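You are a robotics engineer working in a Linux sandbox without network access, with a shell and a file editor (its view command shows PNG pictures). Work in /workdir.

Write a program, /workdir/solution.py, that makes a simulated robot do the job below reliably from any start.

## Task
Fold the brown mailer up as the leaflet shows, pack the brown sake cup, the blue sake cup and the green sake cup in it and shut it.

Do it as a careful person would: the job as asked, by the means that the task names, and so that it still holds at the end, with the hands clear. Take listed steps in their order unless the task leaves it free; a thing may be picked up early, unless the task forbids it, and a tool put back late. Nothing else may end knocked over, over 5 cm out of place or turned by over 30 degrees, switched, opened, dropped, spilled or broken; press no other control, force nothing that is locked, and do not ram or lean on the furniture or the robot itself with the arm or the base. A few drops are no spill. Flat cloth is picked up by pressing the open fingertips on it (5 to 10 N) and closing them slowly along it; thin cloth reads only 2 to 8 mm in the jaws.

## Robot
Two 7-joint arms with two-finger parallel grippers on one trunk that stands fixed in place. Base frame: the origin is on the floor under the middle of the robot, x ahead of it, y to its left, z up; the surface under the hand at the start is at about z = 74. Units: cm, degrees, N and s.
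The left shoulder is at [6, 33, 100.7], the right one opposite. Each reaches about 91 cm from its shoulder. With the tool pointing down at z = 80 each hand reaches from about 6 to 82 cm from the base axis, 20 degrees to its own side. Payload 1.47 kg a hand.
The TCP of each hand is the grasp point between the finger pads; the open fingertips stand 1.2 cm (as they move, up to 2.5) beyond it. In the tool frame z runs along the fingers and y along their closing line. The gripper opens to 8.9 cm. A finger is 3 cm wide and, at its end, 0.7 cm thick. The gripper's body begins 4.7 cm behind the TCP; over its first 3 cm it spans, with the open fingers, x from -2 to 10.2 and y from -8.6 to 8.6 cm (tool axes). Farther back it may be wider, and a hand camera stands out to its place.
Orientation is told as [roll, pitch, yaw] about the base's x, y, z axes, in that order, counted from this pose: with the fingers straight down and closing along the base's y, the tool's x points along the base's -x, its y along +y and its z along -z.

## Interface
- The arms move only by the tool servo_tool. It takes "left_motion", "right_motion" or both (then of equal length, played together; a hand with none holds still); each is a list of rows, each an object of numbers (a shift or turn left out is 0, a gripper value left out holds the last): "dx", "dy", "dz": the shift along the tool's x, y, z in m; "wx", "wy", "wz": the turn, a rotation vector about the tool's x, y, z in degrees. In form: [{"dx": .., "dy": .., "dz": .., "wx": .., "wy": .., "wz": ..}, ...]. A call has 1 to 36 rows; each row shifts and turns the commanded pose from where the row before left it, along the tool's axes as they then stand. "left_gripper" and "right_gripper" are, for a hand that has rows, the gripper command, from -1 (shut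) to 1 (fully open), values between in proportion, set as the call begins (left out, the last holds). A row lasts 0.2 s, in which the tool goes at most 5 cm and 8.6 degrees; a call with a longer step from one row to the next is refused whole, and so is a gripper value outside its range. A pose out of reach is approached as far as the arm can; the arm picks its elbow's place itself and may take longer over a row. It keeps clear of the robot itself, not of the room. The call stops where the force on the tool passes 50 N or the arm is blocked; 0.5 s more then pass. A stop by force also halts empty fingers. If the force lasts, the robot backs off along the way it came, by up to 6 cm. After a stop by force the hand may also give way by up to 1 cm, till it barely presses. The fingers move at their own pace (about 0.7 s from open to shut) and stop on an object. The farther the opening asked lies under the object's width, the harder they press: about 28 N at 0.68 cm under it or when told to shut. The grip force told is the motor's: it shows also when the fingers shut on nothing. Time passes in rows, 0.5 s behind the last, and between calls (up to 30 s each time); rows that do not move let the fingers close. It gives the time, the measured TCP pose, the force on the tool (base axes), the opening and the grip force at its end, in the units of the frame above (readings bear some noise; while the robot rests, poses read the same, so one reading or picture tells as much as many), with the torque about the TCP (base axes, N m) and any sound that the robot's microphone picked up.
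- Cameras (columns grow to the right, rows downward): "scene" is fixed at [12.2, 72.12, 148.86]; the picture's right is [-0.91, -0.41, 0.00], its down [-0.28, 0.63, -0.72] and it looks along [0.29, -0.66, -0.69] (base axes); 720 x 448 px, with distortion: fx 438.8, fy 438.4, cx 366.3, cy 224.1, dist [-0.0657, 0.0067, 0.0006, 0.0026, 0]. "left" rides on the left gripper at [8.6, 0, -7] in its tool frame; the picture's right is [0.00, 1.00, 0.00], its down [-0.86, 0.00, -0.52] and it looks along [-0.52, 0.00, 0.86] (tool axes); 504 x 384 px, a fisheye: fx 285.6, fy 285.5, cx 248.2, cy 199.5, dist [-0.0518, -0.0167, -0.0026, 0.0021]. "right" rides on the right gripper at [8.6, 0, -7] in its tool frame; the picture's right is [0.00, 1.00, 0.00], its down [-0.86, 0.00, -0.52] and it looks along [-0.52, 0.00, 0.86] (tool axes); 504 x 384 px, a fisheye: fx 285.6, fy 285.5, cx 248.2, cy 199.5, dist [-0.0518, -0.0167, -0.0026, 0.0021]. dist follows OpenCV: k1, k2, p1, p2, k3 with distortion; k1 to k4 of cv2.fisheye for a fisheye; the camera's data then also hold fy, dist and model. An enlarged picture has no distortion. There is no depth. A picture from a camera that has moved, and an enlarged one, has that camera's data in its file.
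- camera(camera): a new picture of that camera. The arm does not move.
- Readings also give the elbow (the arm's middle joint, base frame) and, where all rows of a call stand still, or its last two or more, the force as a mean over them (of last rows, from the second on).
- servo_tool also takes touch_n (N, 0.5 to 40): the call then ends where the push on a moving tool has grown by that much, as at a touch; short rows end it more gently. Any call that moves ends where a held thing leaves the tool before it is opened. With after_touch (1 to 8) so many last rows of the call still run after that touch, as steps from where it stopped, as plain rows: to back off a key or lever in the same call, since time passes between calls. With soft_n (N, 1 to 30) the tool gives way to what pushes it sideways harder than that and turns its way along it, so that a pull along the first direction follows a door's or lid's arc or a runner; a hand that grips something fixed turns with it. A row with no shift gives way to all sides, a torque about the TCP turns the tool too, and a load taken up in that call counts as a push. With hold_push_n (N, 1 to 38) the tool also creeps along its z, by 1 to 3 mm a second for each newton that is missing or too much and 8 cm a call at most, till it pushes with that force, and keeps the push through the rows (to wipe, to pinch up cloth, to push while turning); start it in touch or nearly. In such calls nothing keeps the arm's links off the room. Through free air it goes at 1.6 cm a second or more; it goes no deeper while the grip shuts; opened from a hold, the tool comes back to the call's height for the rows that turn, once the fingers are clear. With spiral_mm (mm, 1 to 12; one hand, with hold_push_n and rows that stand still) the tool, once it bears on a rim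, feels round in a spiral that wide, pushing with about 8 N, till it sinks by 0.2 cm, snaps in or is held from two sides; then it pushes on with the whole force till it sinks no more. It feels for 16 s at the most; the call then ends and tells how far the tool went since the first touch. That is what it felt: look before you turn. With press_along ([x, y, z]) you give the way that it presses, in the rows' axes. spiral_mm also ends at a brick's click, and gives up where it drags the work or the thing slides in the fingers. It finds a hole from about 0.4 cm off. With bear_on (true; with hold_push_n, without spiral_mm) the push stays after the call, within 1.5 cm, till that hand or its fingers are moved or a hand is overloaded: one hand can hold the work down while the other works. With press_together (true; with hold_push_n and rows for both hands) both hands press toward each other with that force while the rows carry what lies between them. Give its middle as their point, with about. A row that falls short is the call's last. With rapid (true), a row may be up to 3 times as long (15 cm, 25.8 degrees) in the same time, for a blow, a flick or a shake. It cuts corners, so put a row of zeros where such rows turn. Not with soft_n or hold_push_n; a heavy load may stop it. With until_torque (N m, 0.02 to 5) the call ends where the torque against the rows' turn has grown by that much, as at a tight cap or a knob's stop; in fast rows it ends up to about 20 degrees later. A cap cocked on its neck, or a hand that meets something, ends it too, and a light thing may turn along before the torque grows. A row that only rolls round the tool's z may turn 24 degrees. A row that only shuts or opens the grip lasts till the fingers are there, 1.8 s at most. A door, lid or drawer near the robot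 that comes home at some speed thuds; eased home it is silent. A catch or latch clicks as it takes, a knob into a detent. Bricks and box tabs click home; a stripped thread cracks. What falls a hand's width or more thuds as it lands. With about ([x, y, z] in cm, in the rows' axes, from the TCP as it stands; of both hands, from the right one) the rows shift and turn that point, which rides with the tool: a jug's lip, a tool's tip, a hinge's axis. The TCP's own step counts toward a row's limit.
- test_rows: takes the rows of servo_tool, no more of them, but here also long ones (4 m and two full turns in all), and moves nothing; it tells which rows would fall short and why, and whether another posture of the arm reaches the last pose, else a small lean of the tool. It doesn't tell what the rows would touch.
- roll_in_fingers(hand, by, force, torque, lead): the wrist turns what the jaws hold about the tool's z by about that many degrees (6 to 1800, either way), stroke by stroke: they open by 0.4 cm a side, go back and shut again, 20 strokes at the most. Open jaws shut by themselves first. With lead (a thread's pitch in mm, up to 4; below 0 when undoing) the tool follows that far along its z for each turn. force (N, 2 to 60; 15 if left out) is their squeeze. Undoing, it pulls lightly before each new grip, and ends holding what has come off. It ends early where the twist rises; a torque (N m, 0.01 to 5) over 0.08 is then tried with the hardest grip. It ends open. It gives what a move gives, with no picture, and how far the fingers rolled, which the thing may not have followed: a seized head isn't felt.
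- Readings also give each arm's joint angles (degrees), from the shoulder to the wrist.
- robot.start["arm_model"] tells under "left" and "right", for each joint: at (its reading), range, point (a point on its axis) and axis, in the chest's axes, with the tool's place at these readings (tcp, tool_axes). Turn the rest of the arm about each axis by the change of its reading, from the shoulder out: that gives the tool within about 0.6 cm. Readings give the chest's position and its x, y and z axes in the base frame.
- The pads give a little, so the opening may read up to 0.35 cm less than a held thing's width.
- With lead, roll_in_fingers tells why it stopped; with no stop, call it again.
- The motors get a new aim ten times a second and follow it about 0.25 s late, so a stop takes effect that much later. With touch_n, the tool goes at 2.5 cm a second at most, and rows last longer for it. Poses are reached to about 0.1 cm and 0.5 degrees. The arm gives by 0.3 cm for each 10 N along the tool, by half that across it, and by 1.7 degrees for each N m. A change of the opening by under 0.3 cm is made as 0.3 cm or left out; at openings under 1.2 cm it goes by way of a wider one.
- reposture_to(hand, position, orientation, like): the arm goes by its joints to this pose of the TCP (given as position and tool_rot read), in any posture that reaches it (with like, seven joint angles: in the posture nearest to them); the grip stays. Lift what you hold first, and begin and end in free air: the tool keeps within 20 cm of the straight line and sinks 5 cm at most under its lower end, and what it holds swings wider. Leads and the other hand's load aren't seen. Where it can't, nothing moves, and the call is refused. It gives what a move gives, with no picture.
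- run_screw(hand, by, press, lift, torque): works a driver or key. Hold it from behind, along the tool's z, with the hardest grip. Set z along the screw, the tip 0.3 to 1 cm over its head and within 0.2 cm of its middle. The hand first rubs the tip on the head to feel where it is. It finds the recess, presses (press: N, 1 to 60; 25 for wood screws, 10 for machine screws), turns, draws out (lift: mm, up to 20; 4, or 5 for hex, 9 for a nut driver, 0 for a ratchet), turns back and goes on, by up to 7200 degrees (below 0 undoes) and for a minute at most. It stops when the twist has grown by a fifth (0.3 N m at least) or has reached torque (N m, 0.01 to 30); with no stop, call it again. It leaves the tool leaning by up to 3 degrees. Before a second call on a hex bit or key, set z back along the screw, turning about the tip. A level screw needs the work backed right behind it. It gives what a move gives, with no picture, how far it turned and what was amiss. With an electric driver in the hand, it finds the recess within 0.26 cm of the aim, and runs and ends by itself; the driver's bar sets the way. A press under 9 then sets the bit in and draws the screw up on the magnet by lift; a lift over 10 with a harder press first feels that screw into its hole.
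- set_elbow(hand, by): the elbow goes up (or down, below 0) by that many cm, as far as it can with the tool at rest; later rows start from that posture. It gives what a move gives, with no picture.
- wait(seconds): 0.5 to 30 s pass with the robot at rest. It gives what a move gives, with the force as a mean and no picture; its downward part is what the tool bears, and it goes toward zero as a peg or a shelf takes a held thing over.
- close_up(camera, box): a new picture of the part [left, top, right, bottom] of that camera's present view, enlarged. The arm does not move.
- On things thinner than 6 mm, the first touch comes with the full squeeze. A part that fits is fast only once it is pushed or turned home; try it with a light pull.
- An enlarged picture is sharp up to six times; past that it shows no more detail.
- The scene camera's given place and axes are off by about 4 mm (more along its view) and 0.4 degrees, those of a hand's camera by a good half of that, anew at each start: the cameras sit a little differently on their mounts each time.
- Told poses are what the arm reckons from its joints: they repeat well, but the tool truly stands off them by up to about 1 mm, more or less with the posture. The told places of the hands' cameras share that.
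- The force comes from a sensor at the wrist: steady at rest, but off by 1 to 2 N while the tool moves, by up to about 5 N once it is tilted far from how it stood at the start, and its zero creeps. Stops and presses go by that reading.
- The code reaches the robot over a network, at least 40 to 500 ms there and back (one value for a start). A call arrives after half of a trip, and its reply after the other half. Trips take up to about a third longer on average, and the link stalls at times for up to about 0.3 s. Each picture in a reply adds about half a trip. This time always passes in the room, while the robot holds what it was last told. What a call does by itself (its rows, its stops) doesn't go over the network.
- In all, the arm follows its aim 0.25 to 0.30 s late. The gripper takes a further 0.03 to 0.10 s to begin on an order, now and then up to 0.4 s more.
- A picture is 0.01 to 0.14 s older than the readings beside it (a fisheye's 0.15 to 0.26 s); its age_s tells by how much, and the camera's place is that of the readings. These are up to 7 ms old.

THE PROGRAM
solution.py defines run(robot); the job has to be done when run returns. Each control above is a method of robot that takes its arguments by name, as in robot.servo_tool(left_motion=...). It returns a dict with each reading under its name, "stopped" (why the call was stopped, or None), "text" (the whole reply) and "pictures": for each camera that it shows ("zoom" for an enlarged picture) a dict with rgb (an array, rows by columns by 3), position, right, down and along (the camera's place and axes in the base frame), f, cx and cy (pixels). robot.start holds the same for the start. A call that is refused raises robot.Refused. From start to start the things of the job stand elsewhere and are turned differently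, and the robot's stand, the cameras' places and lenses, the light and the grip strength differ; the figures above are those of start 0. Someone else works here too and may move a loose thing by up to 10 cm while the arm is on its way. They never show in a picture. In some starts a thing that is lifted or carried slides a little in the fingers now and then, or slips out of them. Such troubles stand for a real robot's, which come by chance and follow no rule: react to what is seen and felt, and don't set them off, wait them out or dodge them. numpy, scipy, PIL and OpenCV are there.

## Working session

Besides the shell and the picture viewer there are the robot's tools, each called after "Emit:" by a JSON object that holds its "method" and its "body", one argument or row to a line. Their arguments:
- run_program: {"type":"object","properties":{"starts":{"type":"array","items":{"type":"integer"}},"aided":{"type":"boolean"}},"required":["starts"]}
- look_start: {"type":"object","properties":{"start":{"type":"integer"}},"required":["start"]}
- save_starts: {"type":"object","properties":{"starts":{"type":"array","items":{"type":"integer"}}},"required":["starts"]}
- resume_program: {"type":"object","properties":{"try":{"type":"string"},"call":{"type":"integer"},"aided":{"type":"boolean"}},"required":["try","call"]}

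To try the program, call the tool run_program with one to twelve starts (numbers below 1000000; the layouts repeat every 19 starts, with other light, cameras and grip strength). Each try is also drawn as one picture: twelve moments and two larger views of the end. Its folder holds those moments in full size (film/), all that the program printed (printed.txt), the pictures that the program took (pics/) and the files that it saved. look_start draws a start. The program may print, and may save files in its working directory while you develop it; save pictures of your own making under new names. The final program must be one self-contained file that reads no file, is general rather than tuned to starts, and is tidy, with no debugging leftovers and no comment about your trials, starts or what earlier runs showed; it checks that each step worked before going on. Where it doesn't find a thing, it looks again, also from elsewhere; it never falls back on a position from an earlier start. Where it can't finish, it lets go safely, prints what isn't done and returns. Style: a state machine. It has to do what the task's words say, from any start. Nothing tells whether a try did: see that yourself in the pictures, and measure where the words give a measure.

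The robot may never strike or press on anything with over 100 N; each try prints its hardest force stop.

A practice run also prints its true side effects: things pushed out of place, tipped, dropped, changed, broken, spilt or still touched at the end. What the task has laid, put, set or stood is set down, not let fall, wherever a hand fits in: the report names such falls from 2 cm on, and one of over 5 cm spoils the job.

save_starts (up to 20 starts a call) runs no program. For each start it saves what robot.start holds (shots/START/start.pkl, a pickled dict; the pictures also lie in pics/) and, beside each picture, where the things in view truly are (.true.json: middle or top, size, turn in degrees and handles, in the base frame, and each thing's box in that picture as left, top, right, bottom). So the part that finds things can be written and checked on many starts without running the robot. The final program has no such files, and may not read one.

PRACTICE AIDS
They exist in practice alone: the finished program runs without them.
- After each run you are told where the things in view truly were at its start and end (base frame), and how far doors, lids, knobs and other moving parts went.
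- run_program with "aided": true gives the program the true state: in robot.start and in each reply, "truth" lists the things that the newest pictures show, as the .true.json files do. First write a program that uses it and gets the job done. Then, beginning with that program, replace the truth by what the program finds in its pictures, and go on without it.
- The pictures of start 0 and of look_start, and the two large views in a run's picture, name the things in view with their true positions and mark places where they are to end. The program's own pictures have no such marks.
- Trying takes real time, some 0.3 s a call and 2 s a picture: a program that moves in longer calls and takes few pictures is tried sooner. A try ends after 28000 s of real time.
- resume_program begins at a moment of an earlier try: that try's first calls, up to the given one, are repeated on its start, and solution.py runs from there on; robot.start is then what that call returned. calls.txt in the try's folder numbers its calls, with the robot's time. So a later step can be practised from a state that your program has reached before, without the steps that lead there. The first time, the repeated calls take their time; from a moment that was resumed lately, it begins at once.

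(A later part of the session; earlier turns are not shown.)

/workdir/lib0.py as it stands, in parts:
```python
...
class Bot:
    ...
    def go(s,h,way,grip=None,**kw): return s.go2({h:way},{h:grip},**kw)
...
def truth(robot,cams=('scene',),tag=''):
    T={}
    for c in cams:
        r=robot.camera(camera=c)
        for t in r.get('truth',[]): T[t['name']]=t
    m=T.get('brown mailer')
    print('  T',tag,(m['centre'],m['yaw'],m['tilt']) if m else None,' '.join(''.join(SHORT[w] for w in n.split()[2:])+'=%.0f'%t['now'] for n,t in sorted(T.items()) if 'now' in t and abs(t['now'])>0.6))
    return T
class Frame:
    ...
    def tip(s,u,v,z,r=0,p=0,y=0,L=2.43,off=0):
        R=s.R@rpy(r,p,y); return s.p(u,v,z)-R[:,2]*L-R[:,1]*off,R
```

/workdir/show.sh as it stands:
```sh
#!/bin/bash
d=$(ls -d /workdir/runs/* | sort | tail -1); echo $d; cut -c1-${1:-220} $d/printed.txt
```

Emit:
{"method": "run_program", "body": {
  "starts": [2],
  "aided": true
}}

```text
start 2: the program ran to its end; ended at 88 s after 53 calls; force stops 0; side effects: cup box lid is still touched; picture: runs/010_start2/film.png
truly, at the start (base frame, cm): brown mailer middle [37.4, 18.8, 74.1], turned -91.0 degrees; sake cup middle [47.8, -20.5, 76.8], turned -82.0 degrees; brown mailer inside top [37.8, 18.8, 74.3], turned -91.0 degrees; sake cup middle [39.4, -21.7, 76.8], turned -82.0 degrees; sake cup middle [30.9, -22.8, 76.8], turned -82.0 degrees; order board middle [39.4, -21.7, 74.4], turned -82.0 degrees; brown mailer back wall middle [45.7, 18.6, 74.1], turned to -0.0 degrees (shut 90.0, open 0.0); brown mailer left back ear middle [45.8, 30.4, 74.1], turned to 0.0 degrees (shut 90.0, open 0.0); brown mailer lid middle [53.9, 18.5, 74.1], turned to -0.0 degrees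 (shut 90.0, open 0.0); brown mailer left lid wing middle [54.0, 29.5, 74.1], turned to 0.0 degrees (shut 90.0, open 0.0); brown mailer left outer wall middle [37.6, 31.8, 74.1], turned to -0.0 degrees (shut 90.0, open 0.0); brown mailer left wall top middle [37.7, 35.3, 74.1], turned to -0.0 degrees (shut 90.0, open 0.0); brown mailer right back ear middle [45.4, 6.9, 74.1], turned to 0.0 degrees (shut 90.0, open 0.0); brown mailer tuck flap middle [61.6, 18.4, 74.1], turned to -0.0 degrees (shut 90.0, open 0.0); brown mailer front wall middle [29.1, 18.9, 74.1], turned to 0.0 degrees (shut 90.0, open 0.0); brown mailer right lid wing middle [53.7, 7.5, 74.1], turned to 0.0 degrees (shut 90.0, open 0.0)
truly, at the end (base frame, cm): brown mailer middle [37.6, 18.8, 74.2], turned -91.0 degrees; sake cup middle [47.8, -20.5, 76.8], turned -82.0 degrees; brown mailer inside top [38.0, 18.8, 74.3], turned -91.0 degrees; sake cup middle [39.4, -21.7, 76.8], turned -82.0 degrees; sake cup middle [30.9, -22.8, 76.8], turned -82.0 degrees; brown mailer lid middle [54.1, 18.6, 74.1], turned to 0.0 degrees (shut 90.0, open 0.0); brown mailer left lid wing middle [54.2, 29.6, 74.2], turned to 0.0 degrees (shut 90.0, open 0.0); brown mailer right lid wing middle [53.9, 7.8, 75.2], turned to 27.4 degrees (shut 90.0, open 0.0); brown mailer tuck flap middle [61.9, 18.5, 74.2], turned to 0.1 degrees (shut 90.0, open 0.0); brown mailer back wall middle [46.0, 18.7, 74.1], turned to -0.0 degrees (shut 90.0, open 0.0); brown mailer left back ear middle [45.9, 30.4, 74.2], turned to 0.0 degrees (shut 90.0, open 0.0); brown mailer right back ear middle [45.6, 6.9, 74.2], turned to 0.0 degrees (shut 90.0, open 0.0); brown mailer left outer wall middle [37.8, 31.8, 74.1], turned to 0.0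 degrees (shut 90.0, open 0.0); brown mailer right outer wall middle [37.5, 5.8, 74.2], turned to -0.0 degrees (shut 90.0, open 0.0); brown mailer right wall top middle [37.4, 2.3, 74.2], turned to -0.0 degrees (shut 90.0, open 0.0); brown mailer right inner wall middle [37.4, -1.1, 74.2], turned to -0.0 degrees (shut 90.0, open 0.0)
truly, parts that move: brown mailer back wall turns from 90 (shut) to 0 (open) degrees: -0 at the start, -0 to -0 on the way, -0 at the end; brown mailer left back ear turns from 90 (shut) to 0 (open) degrees: 0 at the start, 0 to 0 on the way, 0 at the end; brown mailer lid turns from 90 (shut) to 0 (open) degrees: -0 at the start, -0 to -0 on the way, 0 at the end; brown mailer left lid wing turns from 90 (shut) to 0 (open) degrees: 0 at the start, 0 to 0 on the way, 0 at the end; brown mailer left outer wall turns from 90 (shut) to 0 (open) degrees: -0 at the start, -0 to -0 on the way, 0 at the end; brown mailer left wall top turns from 90 (shut) to 0 (open) degrees: -0 at the start, -0 to -0 on the way, -0 at the end; brown mailer right back ear turns from 90 (shut) to 0 (open) degrees: 0 at the start, 0 to 0 on the way, 0 at the end; brown mailer tuck flap turns from 90 (shut) to 0 (open) degrees: -0 at the start, -0 to 0.1 on the way, 0.1 at the end

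  T  ([37.6, 18.8, 74.2], -91.0, 0) 
r 14.4 tip [ 17.57 -14.67   0.29] F [ 0.9 -6.1  0.1] e0.6 o 0.0 
  T  ([37.6, 18.8, 74.2], -91.0, 0) Rlidw=3
r 15.7 tip [ 17.53 -14.66   0.41] F [-0.2 -6.4 -0.2] e0.6 o 0.0 
  T  ([37.6, 18.8, 74.2], -91.0, 0) Rlidw=5
r 17.0 tip [ 17.57 -14.61   0.66] F [-0.2 -7.   0.2] e0.6 o 0.0 
  T  ([37.6, 18.8, 74.2], -91.0, 0) Rlidw=7
r 18.4 tip [ 17.55 -14.58   1.02] F [ 0.1 -6.8  0.3] e0.6 o 0.0 
  T  ([37.6, 18.8, 74.2], -91.0, 0) Rlidw=11
r 19.9 tip [ 17.55 -14.46   1.43] F [ 0.2 -6.8  0.3] e0.6 o 0.0 
  T  ([37.6, 18.8, 74.2], -91.0, 0) Rlidw=15
r 21.6 tip [ 17.56 -14.08   2.36] F [-0.8 -7.3  1.8] e0.5 o 0.0 
  T  ([37.6, 18.8, 74.2], -91.0, 0) Rlidw=26
r 23.2 tip [ 17.54 -13.67   3.05] F [-1.3 -7.9  3.5] e0.6 o 0.0 
  T  ([37.6, 18.8, 74.2], -91.0, 0) Rlidw=35
r 24.9 tip [ 17.56 -13.06   3.74] F [-1.2 -7.3  4.9] e0.6 o 0.0 
  T  ([37.6, 18.8, 74.2], -91.0, 0) Rlidw=45
r 26.6 tip [ 17.59 -12.28   4.39] F [-2.2 -7.1  7.4] e0.6 o 0.0 
  T  ([37.6, 18.8, 74.2], -91.0, 0) Rlidw=55
r 28.0 tip [ 17.66 -12.16   4.39] F [ -5.1 -10.7  13.3] e1.0 o 0.0 
  T  ([37.6, 18.8, 74.2], -91.0, 0) Rlidw=56
r 29.9 tip [ 17.34 -14.98   3.75] F [0.1 0.1 0.3] e0.1 o 0.0 
  T rel ([37.6, 18.8, 74.2], -91.0, 0) Rlidw=27
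r 32.6 tip [ 17.37 -10.99   3.78] F [0.2 0.  0.1] e0.1 o 0.0 
  T  ([37.6, 18.8, 74.2], -91.0, 0) Rlidw=27
r 34.4 tip [ 17.36 -14.48   3.75] F [-0.   0.1  0.2] e0.1 o 0.0 
  T rel ([37.6, 18.8, 74.2], -91.0, 0) Rlidw=27
r 37.5 tip [17.41 -9.48  3.72] F [ 0.2 -0.1  0.2] e0.0 o 0.0 
  T  ([37.6, 18.8, 74.2], -91.0, 0) Rlidw=27
r 39.4 tip [ 17.4  -12.9    3.77] F [ 0.  -0.1  0.1] e0.1 o 0.0 
  T rel ([37.6, 18.8, 74.2], -91.0, 0) Rlidw=27
r 42.2 tip [17.4  -8.46  3.73] F [ 0.  -0.1  0.1] e0.1 o 0.0 
  T  ([37.6, 18.8, 74.2], -91.0, 0) Rlidw=27
r 44.1 tip [ 17.34 -11.95   3.75] F [ 0.  -0.1  0.3] e0.1 o 0.0 
  T rel ([37.6, 18.8, 74.2], -91.0, 0) Rlidw=27
r 47.0 tip [17.42 -7.5   3.79] F [ 0.  -0.3  0.2] e0.1 o 0.0 
  T  ([37.6, 18.8, 74.2], -91.0, 0) Rlidw=27
r 48.9 tip [ 17.37 -10.9    3.79] F [-0.1 -0.   0.2] e0.1 o 0.0 
  T rel ([37.6, 18.8, 74.2], -91.0, 0) Rlidw=27
  T 30s ([37.6, 18.8, 74.2], -91.0, 0) Rlidw=27
r 83.3 tip [17.38 -6.42  2.56] F [0.3 0.1 0.3] e0.1 o 0.0 
  T  ([37.6, 18.8, 74.2], -91.0, 0) Rlidw=27
r 84.9 tip [17.41 -6.16  1.3 ] F [ 0.  -0.1  0.3] e0.1 o 0.0 
  T  ([37.6, 18.8, 74.2], -91.0, 0) Rlidw=27
r 87.8 tip [ 17.33 -11.96   7.02] F [ 0.1 -0.1  0.3] e0.1 o 0.0 
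  T rel ([37.6, 18.8, 74.2], -91.0, 0) Rlidw=27
```

```bash
cd /workdir; cat lib0.py > solution.py; cat >> solution.py <<'EOF'
def run(robot):
    b=Bot(robot); b.F=F=Frame(robot.start['truth'])
    b.quiet=True
    b.go('left',[F.tip(17.4,5,10,r=-30),F.tip(17.4,5,1.5,r=-30)],grip=-1)
    b.go('left',[F.tip(17.4,5,-0.3,r=-30)],step=0.3)
    u=17.4; L=5.4; v0=-8.7
    b.go('right',[F.tip(u,-17,14),F.tip(u,-17,1)],grip=-1)
    b.go('right',[F.tip(u,-15.5,-0.06)],step=0.4)
    def arc(th,pre,low=0):
        t=np.radians(th); r=L-pre
        return F.tip(u,v0-(r*np.cos(t)+0.14*np.sin(t))-0.7,-0.06+r*np.sin(t)-low)
    b.go('right',[arc(0,0.7)],step=0.15)
    b.go('right',[arc(th,0.7) for th in range(5,56,5)],step=0.5); truth(robot)
    b.go('right',[F.tip(u,-13.5,4.5),F.tip(u,-16,3),F.tip(u,-15.5,0.8,r=30)],step=1); T=truth(robot,tag='rel')
    if T['brown mailer right lid wing']['now']<15: return
    def at(th,r=3.8,roll=30):
        t=np.radians(th)
        return F.tip(u,v0-(r*np.cos(t)+0.14*np.sin(t)),0.14+r*np.sin(t)-0.14*np.cos(t),r=roll,off=0.7)
    b.go('right',[F.tip(u,-13.5,0.8,r=30),F.tip(u,-12.5,1.5,r=30),at(45)],step=0.5)
    b.quiet=False
    cur=45
    for th,w in ((75,0),(75,30),(90,0),(105,0),(120,0),(120,0),(135,0),(150,0)):
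        b.quiet=True
        b.go('right',[at(t) for t in range(cur,th+1,5)],step=1)
        b.last=robot.wait(seconds=max(w,0.5))
        truth(robot,tag=str(th)+str(b.last['right_mean force']))
        cur=max(th-45,35)
        b.go('right',[at(t) for t in range(th,cur-1,-5)],step=1);b.last=robot.wait(seconds=0.5); truth(robot,tag='rel'+str(b.last['right_mean force']))
    b.go('right',[F.tip(u,-10,8,r=20),F.tip(u,-4.5,6,r=0),F.tip(u,-4.2,2.0,r=0)],step=1); truth(robot,tag='inside')
    for v,z in ((-7,3),(-9,3),(-11.5,2.5),(-12.5,1)):
        b.go('right',[F.tip(u,v,z)],step=0.5); truth(robot,tag='back'+str(b.last['right_contact_force']))
        b.go('right',[F.tip(u,v+2.5,z+(2.5 if v<-10 else 0))],step=0.5); truth(robot,tag='rel')
EOF
```

```text
(no output)
```

Emit:
{"method": "run_program", "body": {
  "starts": [2],
  "aided": true
}}

```text
start 2: the program ran to its end; ended at 147 s after 76 calls; force stops 0; side effects: cup box lid is still touched; picture: runs/011_start2/film.png
truly, at the start (base frame, cm): brown mailer middle [37.4, 18.8, 74.1], turned -91.0 degrees; sake cup middle [47.8, -20.5, 76.8], turned -82.0 degrees; brown mailer inside top [37.8, 18.8, 74.3], turned -91.0 degrees; sake cup middle [39.4, -21.7, 76.8], turned -82.0 degrees; sake cup middle [30.9, -22.8, 76.8], turned -82.0 degrees; order board middle [39.4, -21.7, 74.4], turned -82.0 degrees; brown mailer back wall middle [45.7, 18.6, 74.1], turned to -0.0 degrees (shut 90.0, open 0.0); brown mailer left back ear middle [45.8, 30.4, 74.1], turned to 0.0 degrees (shut 90.0, open 0.0); brown mailer lid middle [53.9, 18.5, 74.1], turned to -0.0 degrees (shut 90.0, open 0.0); brown mailer left lid wing middle [54.0, 29.5, 74.1], turned to 0.0 degrees (shut 90.0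, open 0.0); brown mailer left outer wall middle [37.6, 31.8, 74.1], turned to -0.0 degrees (shut 90.0, open 0.0); brown mailer left wall top middle [37.7, 35.3, 74.1], turned to -0.0 degrees (shut 90.0, open 0.0); brown mailer right back ear middle [45.4, 6.9, 74.1], turned to 0.0 degrees (shut 90.0, open 0.0); brown mailer tuck flap middle [61.6, 18.4, 74.1], turned to -0.0 degrees (shut 90.0, open 0.0); brown mailer front wall middle [29.1, 18.9, 74.1], turned to 0.0 degrees (shut 90.0, open 0.0); brown mailer right lid wing middle [53.7, 7.5, 74.1], turned to 0.0 degrees (shut 90.0, open 0.0)
truly, at the end (base frame, cm): brown mailer middle [37.9, 18.9, 74.2], turned -90.0 degrees; sake cup middle [47.8, -20.5, 76.8], turned -82.0 degrees; brown mailer inside top [38.3, 18.9, 74.3], turned -90.0 degrees; sake cup middle [39.4, -21.7, 76.8], turned -82.0 degrees; sake cup middle [30.9, -22.8, 76.8], turned -82.0 degrees; brown mailer right lid wing middle [54.3, 8.3, 75.5], turned to 35.8 degrees (shut 90.0, open 0.0); brown mailer left lid wing middle [54.3, 29.9, 74.2], turned to 0.1 degrees (shut 90.0, open 0.0); brown mailer lid middle [54.3, 18.9, 74.1], turned to 0.0 degrees (shut 90.0, open 0.0); brown mailer tuck flap middle [62.1, 18.9, 74.2], turned to 0.1 degrees (shut 90.0, open 0.0); brown mailer right back ear middle [46.0, 7.1, 74.2], turned to 0.0 degrees (shut 90.0, open 0.0); brown mailer left back ear middle [46.0, 30.6, 74.2], turned to 0.0 degrees (shut 90.0, open 0.0); brown mailer back wall middle [46.2, 18.9, 74.1], turned to -0.0 degrees (shut 90.0, open 0.0); brown mailer right outer wall middle [37.9, 5.9, 74.2], turned to -0.0 degrees (shut 90.0, open 0.0); brown mailer right wall top middle [37.9, 2.4, 74.2], turned to -0.0 degrees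 (shut 90.0, open 0.0); brown mailer left outer wall middle [37.8, 31.9, 74.1], turned to 0.0 degrees (shut 90.0, open 0.0); brown mailer right inner wall middle [37.9, -1.0, 74.2], turned to -0.0 degrees (shut 90.0, open 0.0)
truly, parts that move: brown mailer back wall turns from 90 (shut) to 0 (open) degrees: -0 at the start, -0 to -0 on the way, -0 at the end; brown mailer left back ear turns from 90 (shut) to 0 (open) degrees: 0 at the start, 0 to 0 on the way, 0 at the end; brown mailer lid turns from 90 (shut) to 0 (open) degrees: -0 at the start, -0 to -0 on the way, 0 at the end; brown mailer left lid wing turns from 90 (shut) to 0 (open) degrees: 0 at the start, 0 to 0.1 on the way, 0.1 at the end; brown mailer left outer wall turns from 90 (shut) to 0 (open) degrees: -0 at the start, -0 to -0 on the way, 0 at the end; brown mailer left wall top turns from 90 (shut) to 0 (open) degrees: -0 at the start, -0 to -0 on the way, -0 at the end; brown mailer right back ear turns from 90 (shut) to 0 (open) degrees: 0 at the start, 0 to 0 on the way, 0 at the end; brown mailer tuck flap turns from 90 (shut) to 0 (open) degrees: -0 at the start, -0 to 0.1 on the way, 0.1 at the end
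  T  ([37.6, 18.8, 74.2], -91.0, 0) Rlidw=51
  T rel ([37.6, 18.8, 74.2], -91.0, 0) Rlidw=22
r 21.6 tip [ 17.86 -12.41   2.97] F [ 0.3 -9.1  9.3] e0.8 o 0.0 
r 23.7 tip [ 17.83 -10.38   4.07] F [ 2.7 -3.   6.9] e0.7 o 0.0 
  T 75[2.55, -3.0, 7.1] ([37.9, 18.9, 74.2], -90.0, 0) Rlidw=76
r 27.8 tip [ 17.88 -12.96   2.48] F [ -0.9 -10.8  10.7] e0.9 o 0.0 
  T rel[-1.09, -10.76, 10.6] ([37.9, 18.9, 74.2], -90.0, 0) Rlidw=43
r 31.9 tip [ 17.83 -10.34   4.07] F [ 2.4 -2.6  7.1] e0.7 o 0.0 
  T 75[2.25, -2.82, 7.31] ([37.8, 18.9, 74.2], -90.0, 0) Rlidw=76
r 65.5 tip [ 17.83 -12.86   2.55] F [ -1.7 -10.8  11.1] e0.9 o 0.0 
  T rel[-1.85, -10.88, 11.12] ([37.8, 18.9, 74.2], -90.0, 0) Rlidw=44
r 70.1 tip [17.76 -9.31  4.24] F [ 2.3 -1.2  6.3] e0.7 o 0.0 
  T 90[2.36, -1.36, 6.43] ([37.8, 18.9, 74.2], -90.0, 0) Rlidw=87
r 74.4 tip [ 17.77 -12.24   3.09] F [-0.5 -7.4 10.4] e0.8 o 0.0 
  T rel[-0.55, -7.52, 10.47] ([37.8, 18.9, 74.2], -90.0, 0) Rlidw=54
r 79.2 tip [17.63 -8.15  4.17] F [ 1.3 -0.2  6.1] e0.7 o 0.0 
  T 105[1.32, -0.15, 6.19] ([37.8, 18.9, 74.2], -90.0, 0) Rlidw=100
  T rel[0.1, -0.01, 0.14] ([37.8, 18.9, 74.2], -90.0, 0) Rlidw=64
  T 120[-0.08, -0.7, 1.42] ([37.8, 18.9, 74.2], -90.0, 0) Rlidw=112
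  T rel[-0.14, -0.12, 0.35] ([37.8, 18.9, 74.2], -90.0, 0) Rlidw=76
  T 120[0.1, -0.9, 1.41] ([37.9, 18.9, 74.2], -90.0, 0) Rlidw=112
  T rel[-0.06, -0.13, 0.24] ([37.9, 18.9, 74.2], -90.0, 0) Rlidw=75
  T 135[0.47, -0.56, 1.93] ([37.9, 18.9, 74.2], -90.0, 0) Rlidw=128
  T rel[-0.01, -0.1, 0.4] ([37.9, 18.9, 74.2], -90.0, 0) Rlidw=87
  T 150[0.69, -0.68, 1.6] ([37.9, 18.9, 74.2], -90.0, 0) Rlidw=144
  T rel[0.24, -0.13, 0.08] ([37.9, 18.9, 74.2], -90.0, 0) Rlidw=98
  T inside ([37.9, 18.9, 74.2], -90.0, 0) Rlidw=81
  T back[0.1, 0.0, 0.2] ([37.9, 18.9, 74.2], -90.0, 0) Rlidw=81
  T rel ([37.9, 18.9, 74.2], -90.0, 0) Rlidw=81
  T back[0.3, 0.2, 0.3] ([37.9, 18.9, 74.2], -90.0, 0) Rlidw=60
  T rel ([37.9, 18.9, 74.2], -90.0, 0) Rlidw=64
  T back[0.1, 0.4, 0.5] ([37.9, 18.9, 74.2], -90.0, 0) Rlidw=32
  T rel ([37.9, 18.9, 74.2], -90.0, 0) Rlidw=58
  T back[0.3, 0.3, 0.7] ([37.9, 18.9, 74.2], -90.0, 0) Rlidw=10
  T rel ([37.9, 18.9, 74.2], -90.0, 0) Rlidw=36
```

```bash
cd /workdir; ./show.sh | sed 's/(\[.*, 0)//'
```

```text
/workdir/runs/011_start2
  T   Rlidw=51
  T rel  Rlidw=22
r 21.6 tip [ 17.86 -12.41   2.97] F [ 0.3 -9.1  9.3] e0.8 o 0.0 
r 23.7 tip [ 17.83 -10.38   4.07] F [ 2.7 -3.   6.9] e0.7 o 0.0 
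  T 75[2.55, -3.0, 7.1]  Rlidw=76
r 27.8 tip [ 17.88 -12.96   2.48] F [ -0.9 -10.8  10.7] e0.9 o 0.0 
  T rel[-1.09, -10.76, 10.6]  Rlidw=43
r 31.9 tip [ 17.83 -10.34   4.07] F [ 2.4 -2.6  7.1] e0.7 o 0.0 
  T 75[2.25, -2.82, 7.31]  Rlidw=76
r 65.5 tip [ 17.83 -12.86   2.55] F [ -1.7 -10.8  11.1] e0.9 o 0.0 
  T rel[-1.85, -10.88, 11.12]  Rlidw=44
r 70.1 tip [17.76 -9.31  4.24] F [ 2.3 -1.2  6.3] e0.7 o 0.0 
  T 90[2.36, -1.36, 6.43]  Rlidw=87
r 74.4 tip [ 17.77 -12.24   3.09] F [-0.5 -7.4 10.4] e0.8 o 0.0 
  T rel[-0.55, -7.52, 10.47]  Rlidw=54
r 79.2 tip [17.63 -8.15  4.17] F [ 1.3 -0.2  6.1] e0.7 o 0.0 
  T 105[1.32, -0.15, 6.19]  Rlidw=100
  T rel[0.1, -0.01, 0.14]  Rlidw=64
  T 120[-0.08, -0.7, 1.42]  Rlidw=112
  T rel[-0.14, -0.12, 0.35]  Rlidw=76
  T 120[0.1, -0.9, 1.41]  Rlidw=112
  T rel[-0.06, -0.13, 0.24]  Rlidw=75
  T 135[0.47, -0.56, 1.93]  Rlidw=128
  T rel[-0.01, -0.1, 0.4]  Rlidw=87
  T 150[0.69, -0.68, 1.6]  Rlidw=144
  T rel[0.24, -0.13, 0.08]  Rlidw=98
  T inside  Rlidw=81
  T back[0.1, 0.0, 0.2]  Rlidw=81
  T rel  Rlidw=81
  T back[0.3, 0.2, 0.3]  Rlidw=60
  T rel  Rlidw=64
  T back[0.1, 0.4, 0.5]  Rlidw=32
  T rel  Rlidw=58
  T back[0.3, 0.3, 0.7]  Rlidw=10
  T rel  Rlidw=36
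```

```bash
cd /workdir; cat lib0.py > solution.py; cat >> solution.py <<'EOF'
def run(robot):
    b=Bot(robot); b.F=F=Frame(robot.start['truth'])
    b.quiet=True
    b.go('left',[F.tip(17.4,6,10,r=-35),F.tip(17.4,6,1.5,r=-35)],grip=-1)
    b.go('left',[F.tip(17.4,6,-0.3,r=-35)],step=0.3)
    u=17.4; L=5.4; v0=-8.7
    b.go('right',[F.tip(u,-17,14),F.tip(u,-17,1)],grip=-1)
    b.go('right',[F.tip(u,-15.5,-0.06)],step=0.4)
    def arc(th,pre,low=0):
        t=np.radians(th); r=L-pre
        return F.tip(u,v0-(r*np.cos(t)+0.14*np.sin(t))-0.7,-0.06+r*np.sin(t)-low)
    def at(th,back=0):
        t=np.radians(th)
        if th<=90: return F.tip(u,v0-(L*np.cos(t)+0.14*np.sin(t))-0.7-back,0.14+L*np.sin(t)-0.14*np.cos(t)-0.45)
        r=L-0.45-0.6*min(1,(th-90)/20)
        return F.tip(u,v0-(r*np.cos(t)+0.14*np.sin(t))-0.7,0.14+r*np.sin(t)-0.14*np.cos(t))
    W='brown mailer right lid wing'
    b.go('right',[arc(0,0.7)],step=0.15)
    b.go('right',[arc(th,0.7) for th in range(5,76,5)],step=0.5); truth(robot,tag='max')
    b.go('right',[F.tip(u,-12,6.2),F.tip(u,-16,6)],step=1); T=truth(robot,tag='rel')
    for th,w in ((90,0),(90,30),(105,0),(120,0),(135,0),(135,0),(135,30),(150,0),(165,0)):
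        cur=int(T[W]['now'])
        b.go('right',[at(cur,2),at(cur)]+[at(t) for t in list(range(cur,th,5))+[th]],step=1)
        b.last=robot.wait(seconds=max(w,0.5))
        truth(robot,tag='%d %d'%(th,w)+str(b.last['right_mean force']))
        b.go('right',[at(t) for t in range(th,89,-5)]+[F.tip(u,-15,5.5)],step=1); T=truth(robot,tag='rel')
        robot.wait(seconds=8);T=truth(robot,tag='later')
EOF
```

```text
(no output)
```

Emit:
{"method": "run_program", "body": {
  "starts": [2],
  "aided": true
}}

```text
start 2: the program ran to its end; ended at 248 s after 72 calls; force stops 0; side effects: cup box lid is still touched; picture: runs/012_start2/film.png
truly, at the start (base frame, cm): brown mailer middle [37.4, 18.8, 74.1], turned -91.0 degrees; sake cup middle [47.8, -20.5, 76.8], turned -82.0 degrees; brown mailer inside top [37.8, 18.8, 74.3], turned -91.0 degrees; sake cup middle [39.4, -21.7, 76.8], turned -82.0 degrees; sake cup middle [30.9, -22.8, 76.8], turned -82.0 degrees; order board middle [39.4, -21.7, 74.4], turned -82.0 degrees; brown mailer back wall middle [45.7, 18.6, 74.1], turned to -0.0 degrees (shut 90.0, open 0.0); brown mailer left back ear middle [45.8, 30.4, 74.1], turned to 0.0 degrees (shut 90.0, open 0.0); brown mailer lid middle [53.9, 18.5, 74.1], turned to -0.0 degrees (shut 90.0, open 0.0); brown mailer left lid wing middle [54.0, 29.5, 74.1], turned to 0.0 degrees (shut 90.0, open 0.0); brown mailer left outer wall middle [37.6, 31.8, 74.1], turned to -0.0 degrees (shut 90.0, open 0.0); brown mailer left wall top middle [37.7, 35.3, 74.1], turned to -0.0 degrees (shut 90.0, open 0.0); brown mailer right back ear middle [45.4, 6.9, 74.1], turned to 0.0 degrees (shut 90.0, open 0.0); brown mailer tuck flap middle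 [61.6, 18.4, 74.1], turned to -0.0 degrees (shut 90.0, open 0.0); brown mailer front wall middle [29.1, 18.9, 74.1], turned to 0.0 degrees (shut 90.0, open 0.0); brown mailer right lid wing middle [53.7, 7.5, 74.1], turned to 0.0 degrees (shut 90.0, open 0.0)
truly, at the end (base frame, cm): brown mailer middle [37.6, 18.8, 74.2], turned -91.0 degrees; sake cup middle [47.8, -20.5, 76.8], turned -82.0 degrees; brown mailer inside top [38.0, 18.7, 74.3], turned -91.0 degrees; sake cup middle [39.4, -21.7, 76.8], turned -82.0 degrees; sake cup middle [30.9, -22.8, 76.8], turned -82.0 degrees; brown mailer left lid wing middle [54.2, 29.5, 74.2], turned to 0.1 degrees (shut 90.0, open 0.0); brown mailer lid middle [54.0, 18.5, 74.1], turned to 0.0 degrees (shut 90.0, open 0.0); brown mailer right lid wing middle [53.9, 9.9, 76.5], turned to 93.8 degrees (shut 90.0, open 0.0); brown mailer tuck flap middle [61.8, 18.4, 74.2], turned to 0.1 degrees (shut 90.0, open 0.0); brown mailer left back ear middle [45.9, 30.4, 74.2], turned to 0.0 degrees (shut 90.0, open 0.0); brown mailer back wall middle [45.9, 18.6, 74.2], turned to -0.0 degrees (shut 90.0, open 0.0); brown mailer right back ear middle [45.6, 6.9, 74.2], turned to 0.0 degrees (shut 90.0, open 0.0); brown mailer left outer wall middle [37.8, 31.8, 74.1], turned to 0.0 degrees (shut 90.0, open 0.0); brown mailer right wall top middle [37.3, 2.3, 74.2], turned to -0.0 degrees (shut 90.0, open 0.0); brown mailer right outer wall middle [37.4, 5.8, 74.2], turned to -0.0 degrees (shut 90.0, open 0.0); brown mailer right inner wall middle [37.3, -1.1, 74.2], turned to -0.0 degrees (shut 90.0, open 0.0)
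truly, parts that move: brown mailer back wall turns from 90 (shut) to 0 (open) degrees: -0 at the start, -0 to -0 on the way, -0 at the end; brown mailer left back ear turns from 90 (shut) to 0 (open) degrees: 0 at the start, 0 to 0 on the way, 0 at the end; brown mailer lid turns from 90 (shut) to 0 (open) degrees: -0 at the start, -0 to -0 on the way, 0 at the end; brown mailer left lid wing turns from 90 (shut) to 0 (open) degrees: 0 at the start, 0 to 0.1 on the way, 0.1 at the end; brown mailer left outer wall turns from 90 (shut) to 0 (open) degrees: -0 at the start, -0 to -0 on the way, 0 at the end; brown mailer left wall top turns from 90 (shut) to 0 (open) degrees: -0 at the start, -0 to -0 on the way, -0 at the end; brown mailer right back ear turns from 90 (shut) to 0 (open) degrees: 0 at the start, 0 to 0 on the way, 0 at the end; brown mailer tuck flap turns from 90 (shut) to 0 (open) degrees: -0 at the start, -0 to 0.1 on the way, 0.1 at the end
  T max ([37.6, 18.8, 74.2], -91.0, 0) Rlidw=73
  T rel ([37.6, 18.8, 74.2], -91.0, 0) Rlidw=36
  T 90 0[-0.12, -1.02, -0.4] ([37.6, 18.8, 74.2], -91.0, 0) Rlidw=89
  T rel ([37.6, 18.8, 74.2], -91.0, 0) Rlidw=47
  T later ([37.6, 18.8, 74.2], -91.0, 0) Rlidw=47
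  T 90 30[0.18, -1.24, 0.43] ([37.6, 18.8, 74.2], -91.0, 0) Rlidw=89
  T rel ([37.6, 18.8, 74.2], -91.0, 0) Rlidw=52
  T later ([37.6, 18.8, 74.2], -91.0, 0) Rlidw=52
  T 105 0[0.89, -0.91, 1.58] ([37.6, 18.8, 74.2], -91.0, 0) Rlidw=103
  T rel ([37.6, 18.8, 74.2], -91.0, 0) Rlidw=58
  T later ([37.6, 18.8, 74.2], -91.0, 0) Rlidw=58
  T 120 0[-0.21, 0.0, 3.1] ([37.6, 18.8, 74.2], -91.0, 0) Rlidw=119
  T rel ([37.6, 18.8, 74.2], -91.0, 0) Rlidw=66
  T later ([37.6, 18.8, 74.2], -91.0, 0) Rlidw=66
  T 135 0[-0.44, -0.72, 1.09] ([37.6, 18.8, 74.2], -91.0, 0) Rlidw=133
  T rel ([37.6, 18.8, 74.2], -91.0, 0) Rlidw=74
  T later ([37.6, 18.8, 74.2], -91.0, 0) Rlidw=74
  T 135 0[0.63, -0.83, 0.82] ([37.6, 18.8, 74.2], -91.0, 0) Rlidw=133
  T rel ([37.6, 18.8, 74.2], -91.0, 0) Rlidw=77
  T later ([37.6, 18.8, 74.2], -91.0, 0) Rlidw=77
  T 135 30[0.02, -1.0, 1.07] ([37.6, 18.8, 74.2], -91.0, 0) Rlidw=133
  T rel ([37.6, 18.8, 74.2], -91.0, 0) Rlidw=78
  T later ([37.6, 18.8, 74.2], -91.0, 0) Rlidw=78
  T 150 0[-0.09, -1.27, 1.13] ([37.6, 18.8, 74.2], -91.0, 0) Rlidw=148
  T rel ([37.6, 18.8, 74.2], -91.0, 0) Rlidw=85
  T later ([37.6, 18.8, 74.2], -91.0, 0) Rlidw=85
  T 165 0[0.04, 0.06, 1.77] ([37.6, 18.8, 74.2], -91.0, 0) Rlidw=163
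  T rel ([37.6, 18.8, 74.2], -91.0, 0) Rlidw=94
  T later ([37.6, 18.8, 74.2], -91.0, 0) Rlidw=94
```

```bash
cd /workdir; for g in osmesa egl; do MUJOCO_GL=$g python3 -c "
import mujoco
m=mujoco.MjModel.from_xml_string('<mujoco><worldbody><geom size=\"1\"/></worldbody></mujoco>');d=mujoco.MjData(m)
r=mujoco.Renderer(m,100,100);r.update_scene(d);print(r.render().shape)" 2>&1 | tail -1; done
```

```text
AttributeError: 'NoneType' object has no attribute 'glGetError'
AttributeError: 'NoneType' object has no attribute 'eglQueryString'
```

```bash
cd /workdir && ls && cat lib0.py && cat show.sh && ls runs
```

```text
lib0.py
montage.py
pics
rect.py
runs
shots
show.sh
solution.py
start0
tmp
import numpy as np, cv2, json
from scipy.spatial.transform import Rotation as Rot
np.set_printoptions(suppress=True)
R0=np.array([[-1,0,0],[0,1,0],[0,0,-1.]])
def rpy(r,p,y): return Rot.from_euler('xyz',[r,p,y],degrees=True).as_matrix()@R0
class Bot:
    def __init__(s,robot):
        s.r=robot; s.last=robot.start; s.cmd={h:s.pose(h) for h in ('left','right')}; s.F=None; s.quiet=False
    def pose(s,h):
        return np.array(s.last[h+'_position'],float), rpy(*s.last[h+'_tool_rot'])
    def counts(s,h,way,step,ang):
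        p,R=s.cmd[h]; N=[]
        for q,Q in way:
            w=Rot.from_matrix(R.T@Q).magnitude()*57.3
            N.append(max(1,int(np.ceil(max(np.linalg.norm(q-p)/step,w/ang)-1e-6)))); p,R=np.array(q,float),Q
        return N
    def rows(s,h,way,N):
        p,R=s.cmd[h]; rows=[]
        for (q,Q),n in zip(way,N):
            q=np.array(q,float)
            w=Rot.from_matrix(R.T@Q).as_rotvec(degrees=True)
            d=(q-p)/n; dR=Rot.from_rotvec(w/n,degrees=True).as_matrix()
            for i in range(n):
                t=R.T@d/100
                rows.append(dict(dx=t[0],dy=t[1],dz=t[2],wx=w[0]/n,wy=w[1]/n,wz=w[2]/n))
                R=R@dR
            p=q
        s.cmd[h]=(p,R)
        return [{k:float(v) for k,v in r.items()} for r in rows]
    def go2(s,ways,grips={},step=4.0,ang=8.0,**kw):
        N=np.max([s.counts(h,w,step,ang) for h,w in ways.items()],0)
        rows={h:s.rows(h,w,N) for h,w in ways.items()}
        for i in range(0,sum(N),36):
            a={h+'_motion':r[i:i+36] for h,r in rows.items()}
            a.update({h+'_gripper':g for h,g in grips.items() if g is not None})
            s.last=s.r.servo_tool(**a,**kw)
            if s.last['stopped']: break
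        L=s.last
        for h in ways:
            p,R=s.pose(h); err=np.linalg.norm(p-s.cmd[h][0])
            if L['stopped'] or kw.get('hold_push_n') or kw.get('soft_n'): s.cmd[h]=(p,R)
            f=np.array(L[h+'_contact_force']); 
            if s.F is not None: p=s.F.R.T@(p+R[:,2]*tiplen(L[h+'_opening'])-s.F.c); f=s.F.R.T@f
            if not s.quiet or L['stopped'] or err>0.7: print(h[0],L['time_s'],'tip',np.round(p,2),'F',np.round(f,1),'e%.1f'%err,'o',L[h+'_opening'],(L['stopped'] or '')[:150])
        return L
    def go(s,h,way,grip=None,**kw): return s.go2({h:way},{h:grip},**kw)
    def grip(s,h,g): return s.go(h,[s.cmd[h]]*3,grip=g)
def tiplen(o):
    y=o/2+2.6-3.5
    return np.sqrt(5.5**2-y*y)-3.0
def project(c,P):
    P=np.atleast_2d(np.array(P,float))-np.array(c['position'])
    X=np.stack([P@np.array(c['right']),P@np.array(c['down']),P@np.array(c['along'])],-1)
    x,y=X[:,0]/X[:,2],X[:,1]/X[:,2]
    d=c.get('dist')
    if d is not None and c.get('model')=='fisheye':
        r=np.hypot(X[:,0],X[:,1])+1e-12; t=np.arctan2(r,X[:,2])
        td=t*(1+d[0]*t**2+d[1]*t**4+d[2]*t**6+d[3]*t**8)
        x,y=X[:,0]/r*td,X[:,1]/r*td
    elif d is not None:
        r2=x*x+y*y; k=1+d[0]*r2+d[1]*r2**2+d[4]*r2**3
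        x,y=x*k+2*d[2]*x*y+d[3]*(r2+2*x*x),y*k+d[2]*(r2+2*y*y)+2*d[3]*x*y
    return np.stack([c['cx']+c['f']*x,c['cy']+c.get('fy',c['f'])*y],-1)
def zoom_at(robot,cam,c,P,w):
    u,v=project(c,P)[0]
    H,W=c['rgb'].shape[:2]; h=w*H/W if cam=='scene' else w
    u=min(max(u,w/2),W-w/2); v=min(max(v,h/2),H-h/2)
    return robot.close_up(camera=cam,box=[int(u-w/2),int(v-h/2),int(u+w/2),int(v+h/2)])
SHORT={'right':'R','left':'L','back':'b','front':'f','ear':'e','wall':'','outer':'out','inner':'in','top':'top','lid':'lid','wing':'w','tuck':'tuck','flap':''}
def truth(robot,cams=('scene',),tag=''):
    T={}
    for c in cams:
        r=robot.camera(camera=c)
        for t in r.get('truth',[]): T[t['name']]=t
    m=T.get('brown mailer')
    print('  T',tag,(m['centre'],m['yaw'],m['tilt']) if m else None,' '.join(''.join(SHORT[w] for w in n.split()[2:])+'=%.0f'%t['now'] for n,t in sorted(T.items()) if 'now' in t and abs(t['now'])>0.6))
    return T
class Frame:
    def __init__(s,T):
        T={t['name']:t for t in T} if isinstance(T,list) else T
        m=T['brown mailer']; s.yaw=m['yaw']+90; s.c=np.array([m['centre'][0],m['centre'][1],74.0])
        s.R=Rot.from_euler('z',s.yaw,degrees=True).as_matrix()
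    def p(s,u,v,z): return s.c+s.R@np.array([u,v,z])
    def tip(s,u,v,z,r=0,p=0,y=0,L=2.43,off=0):
        R=s.R@rpy(r,p,y); return s.p(u,v,z)-R[:,2]*L-R[:,1]*off,R
#!/bin/bash
d=$(ls -d /workdir/runs/* | sort | tail -1); echo $d; cut -c1-${1:-220} $d/printed.txt
002_start5
003_start5
004_start5
005_start5
006_start2
007_start2
008_start2
009_start2
010_start2
011_start2
012_start2
```

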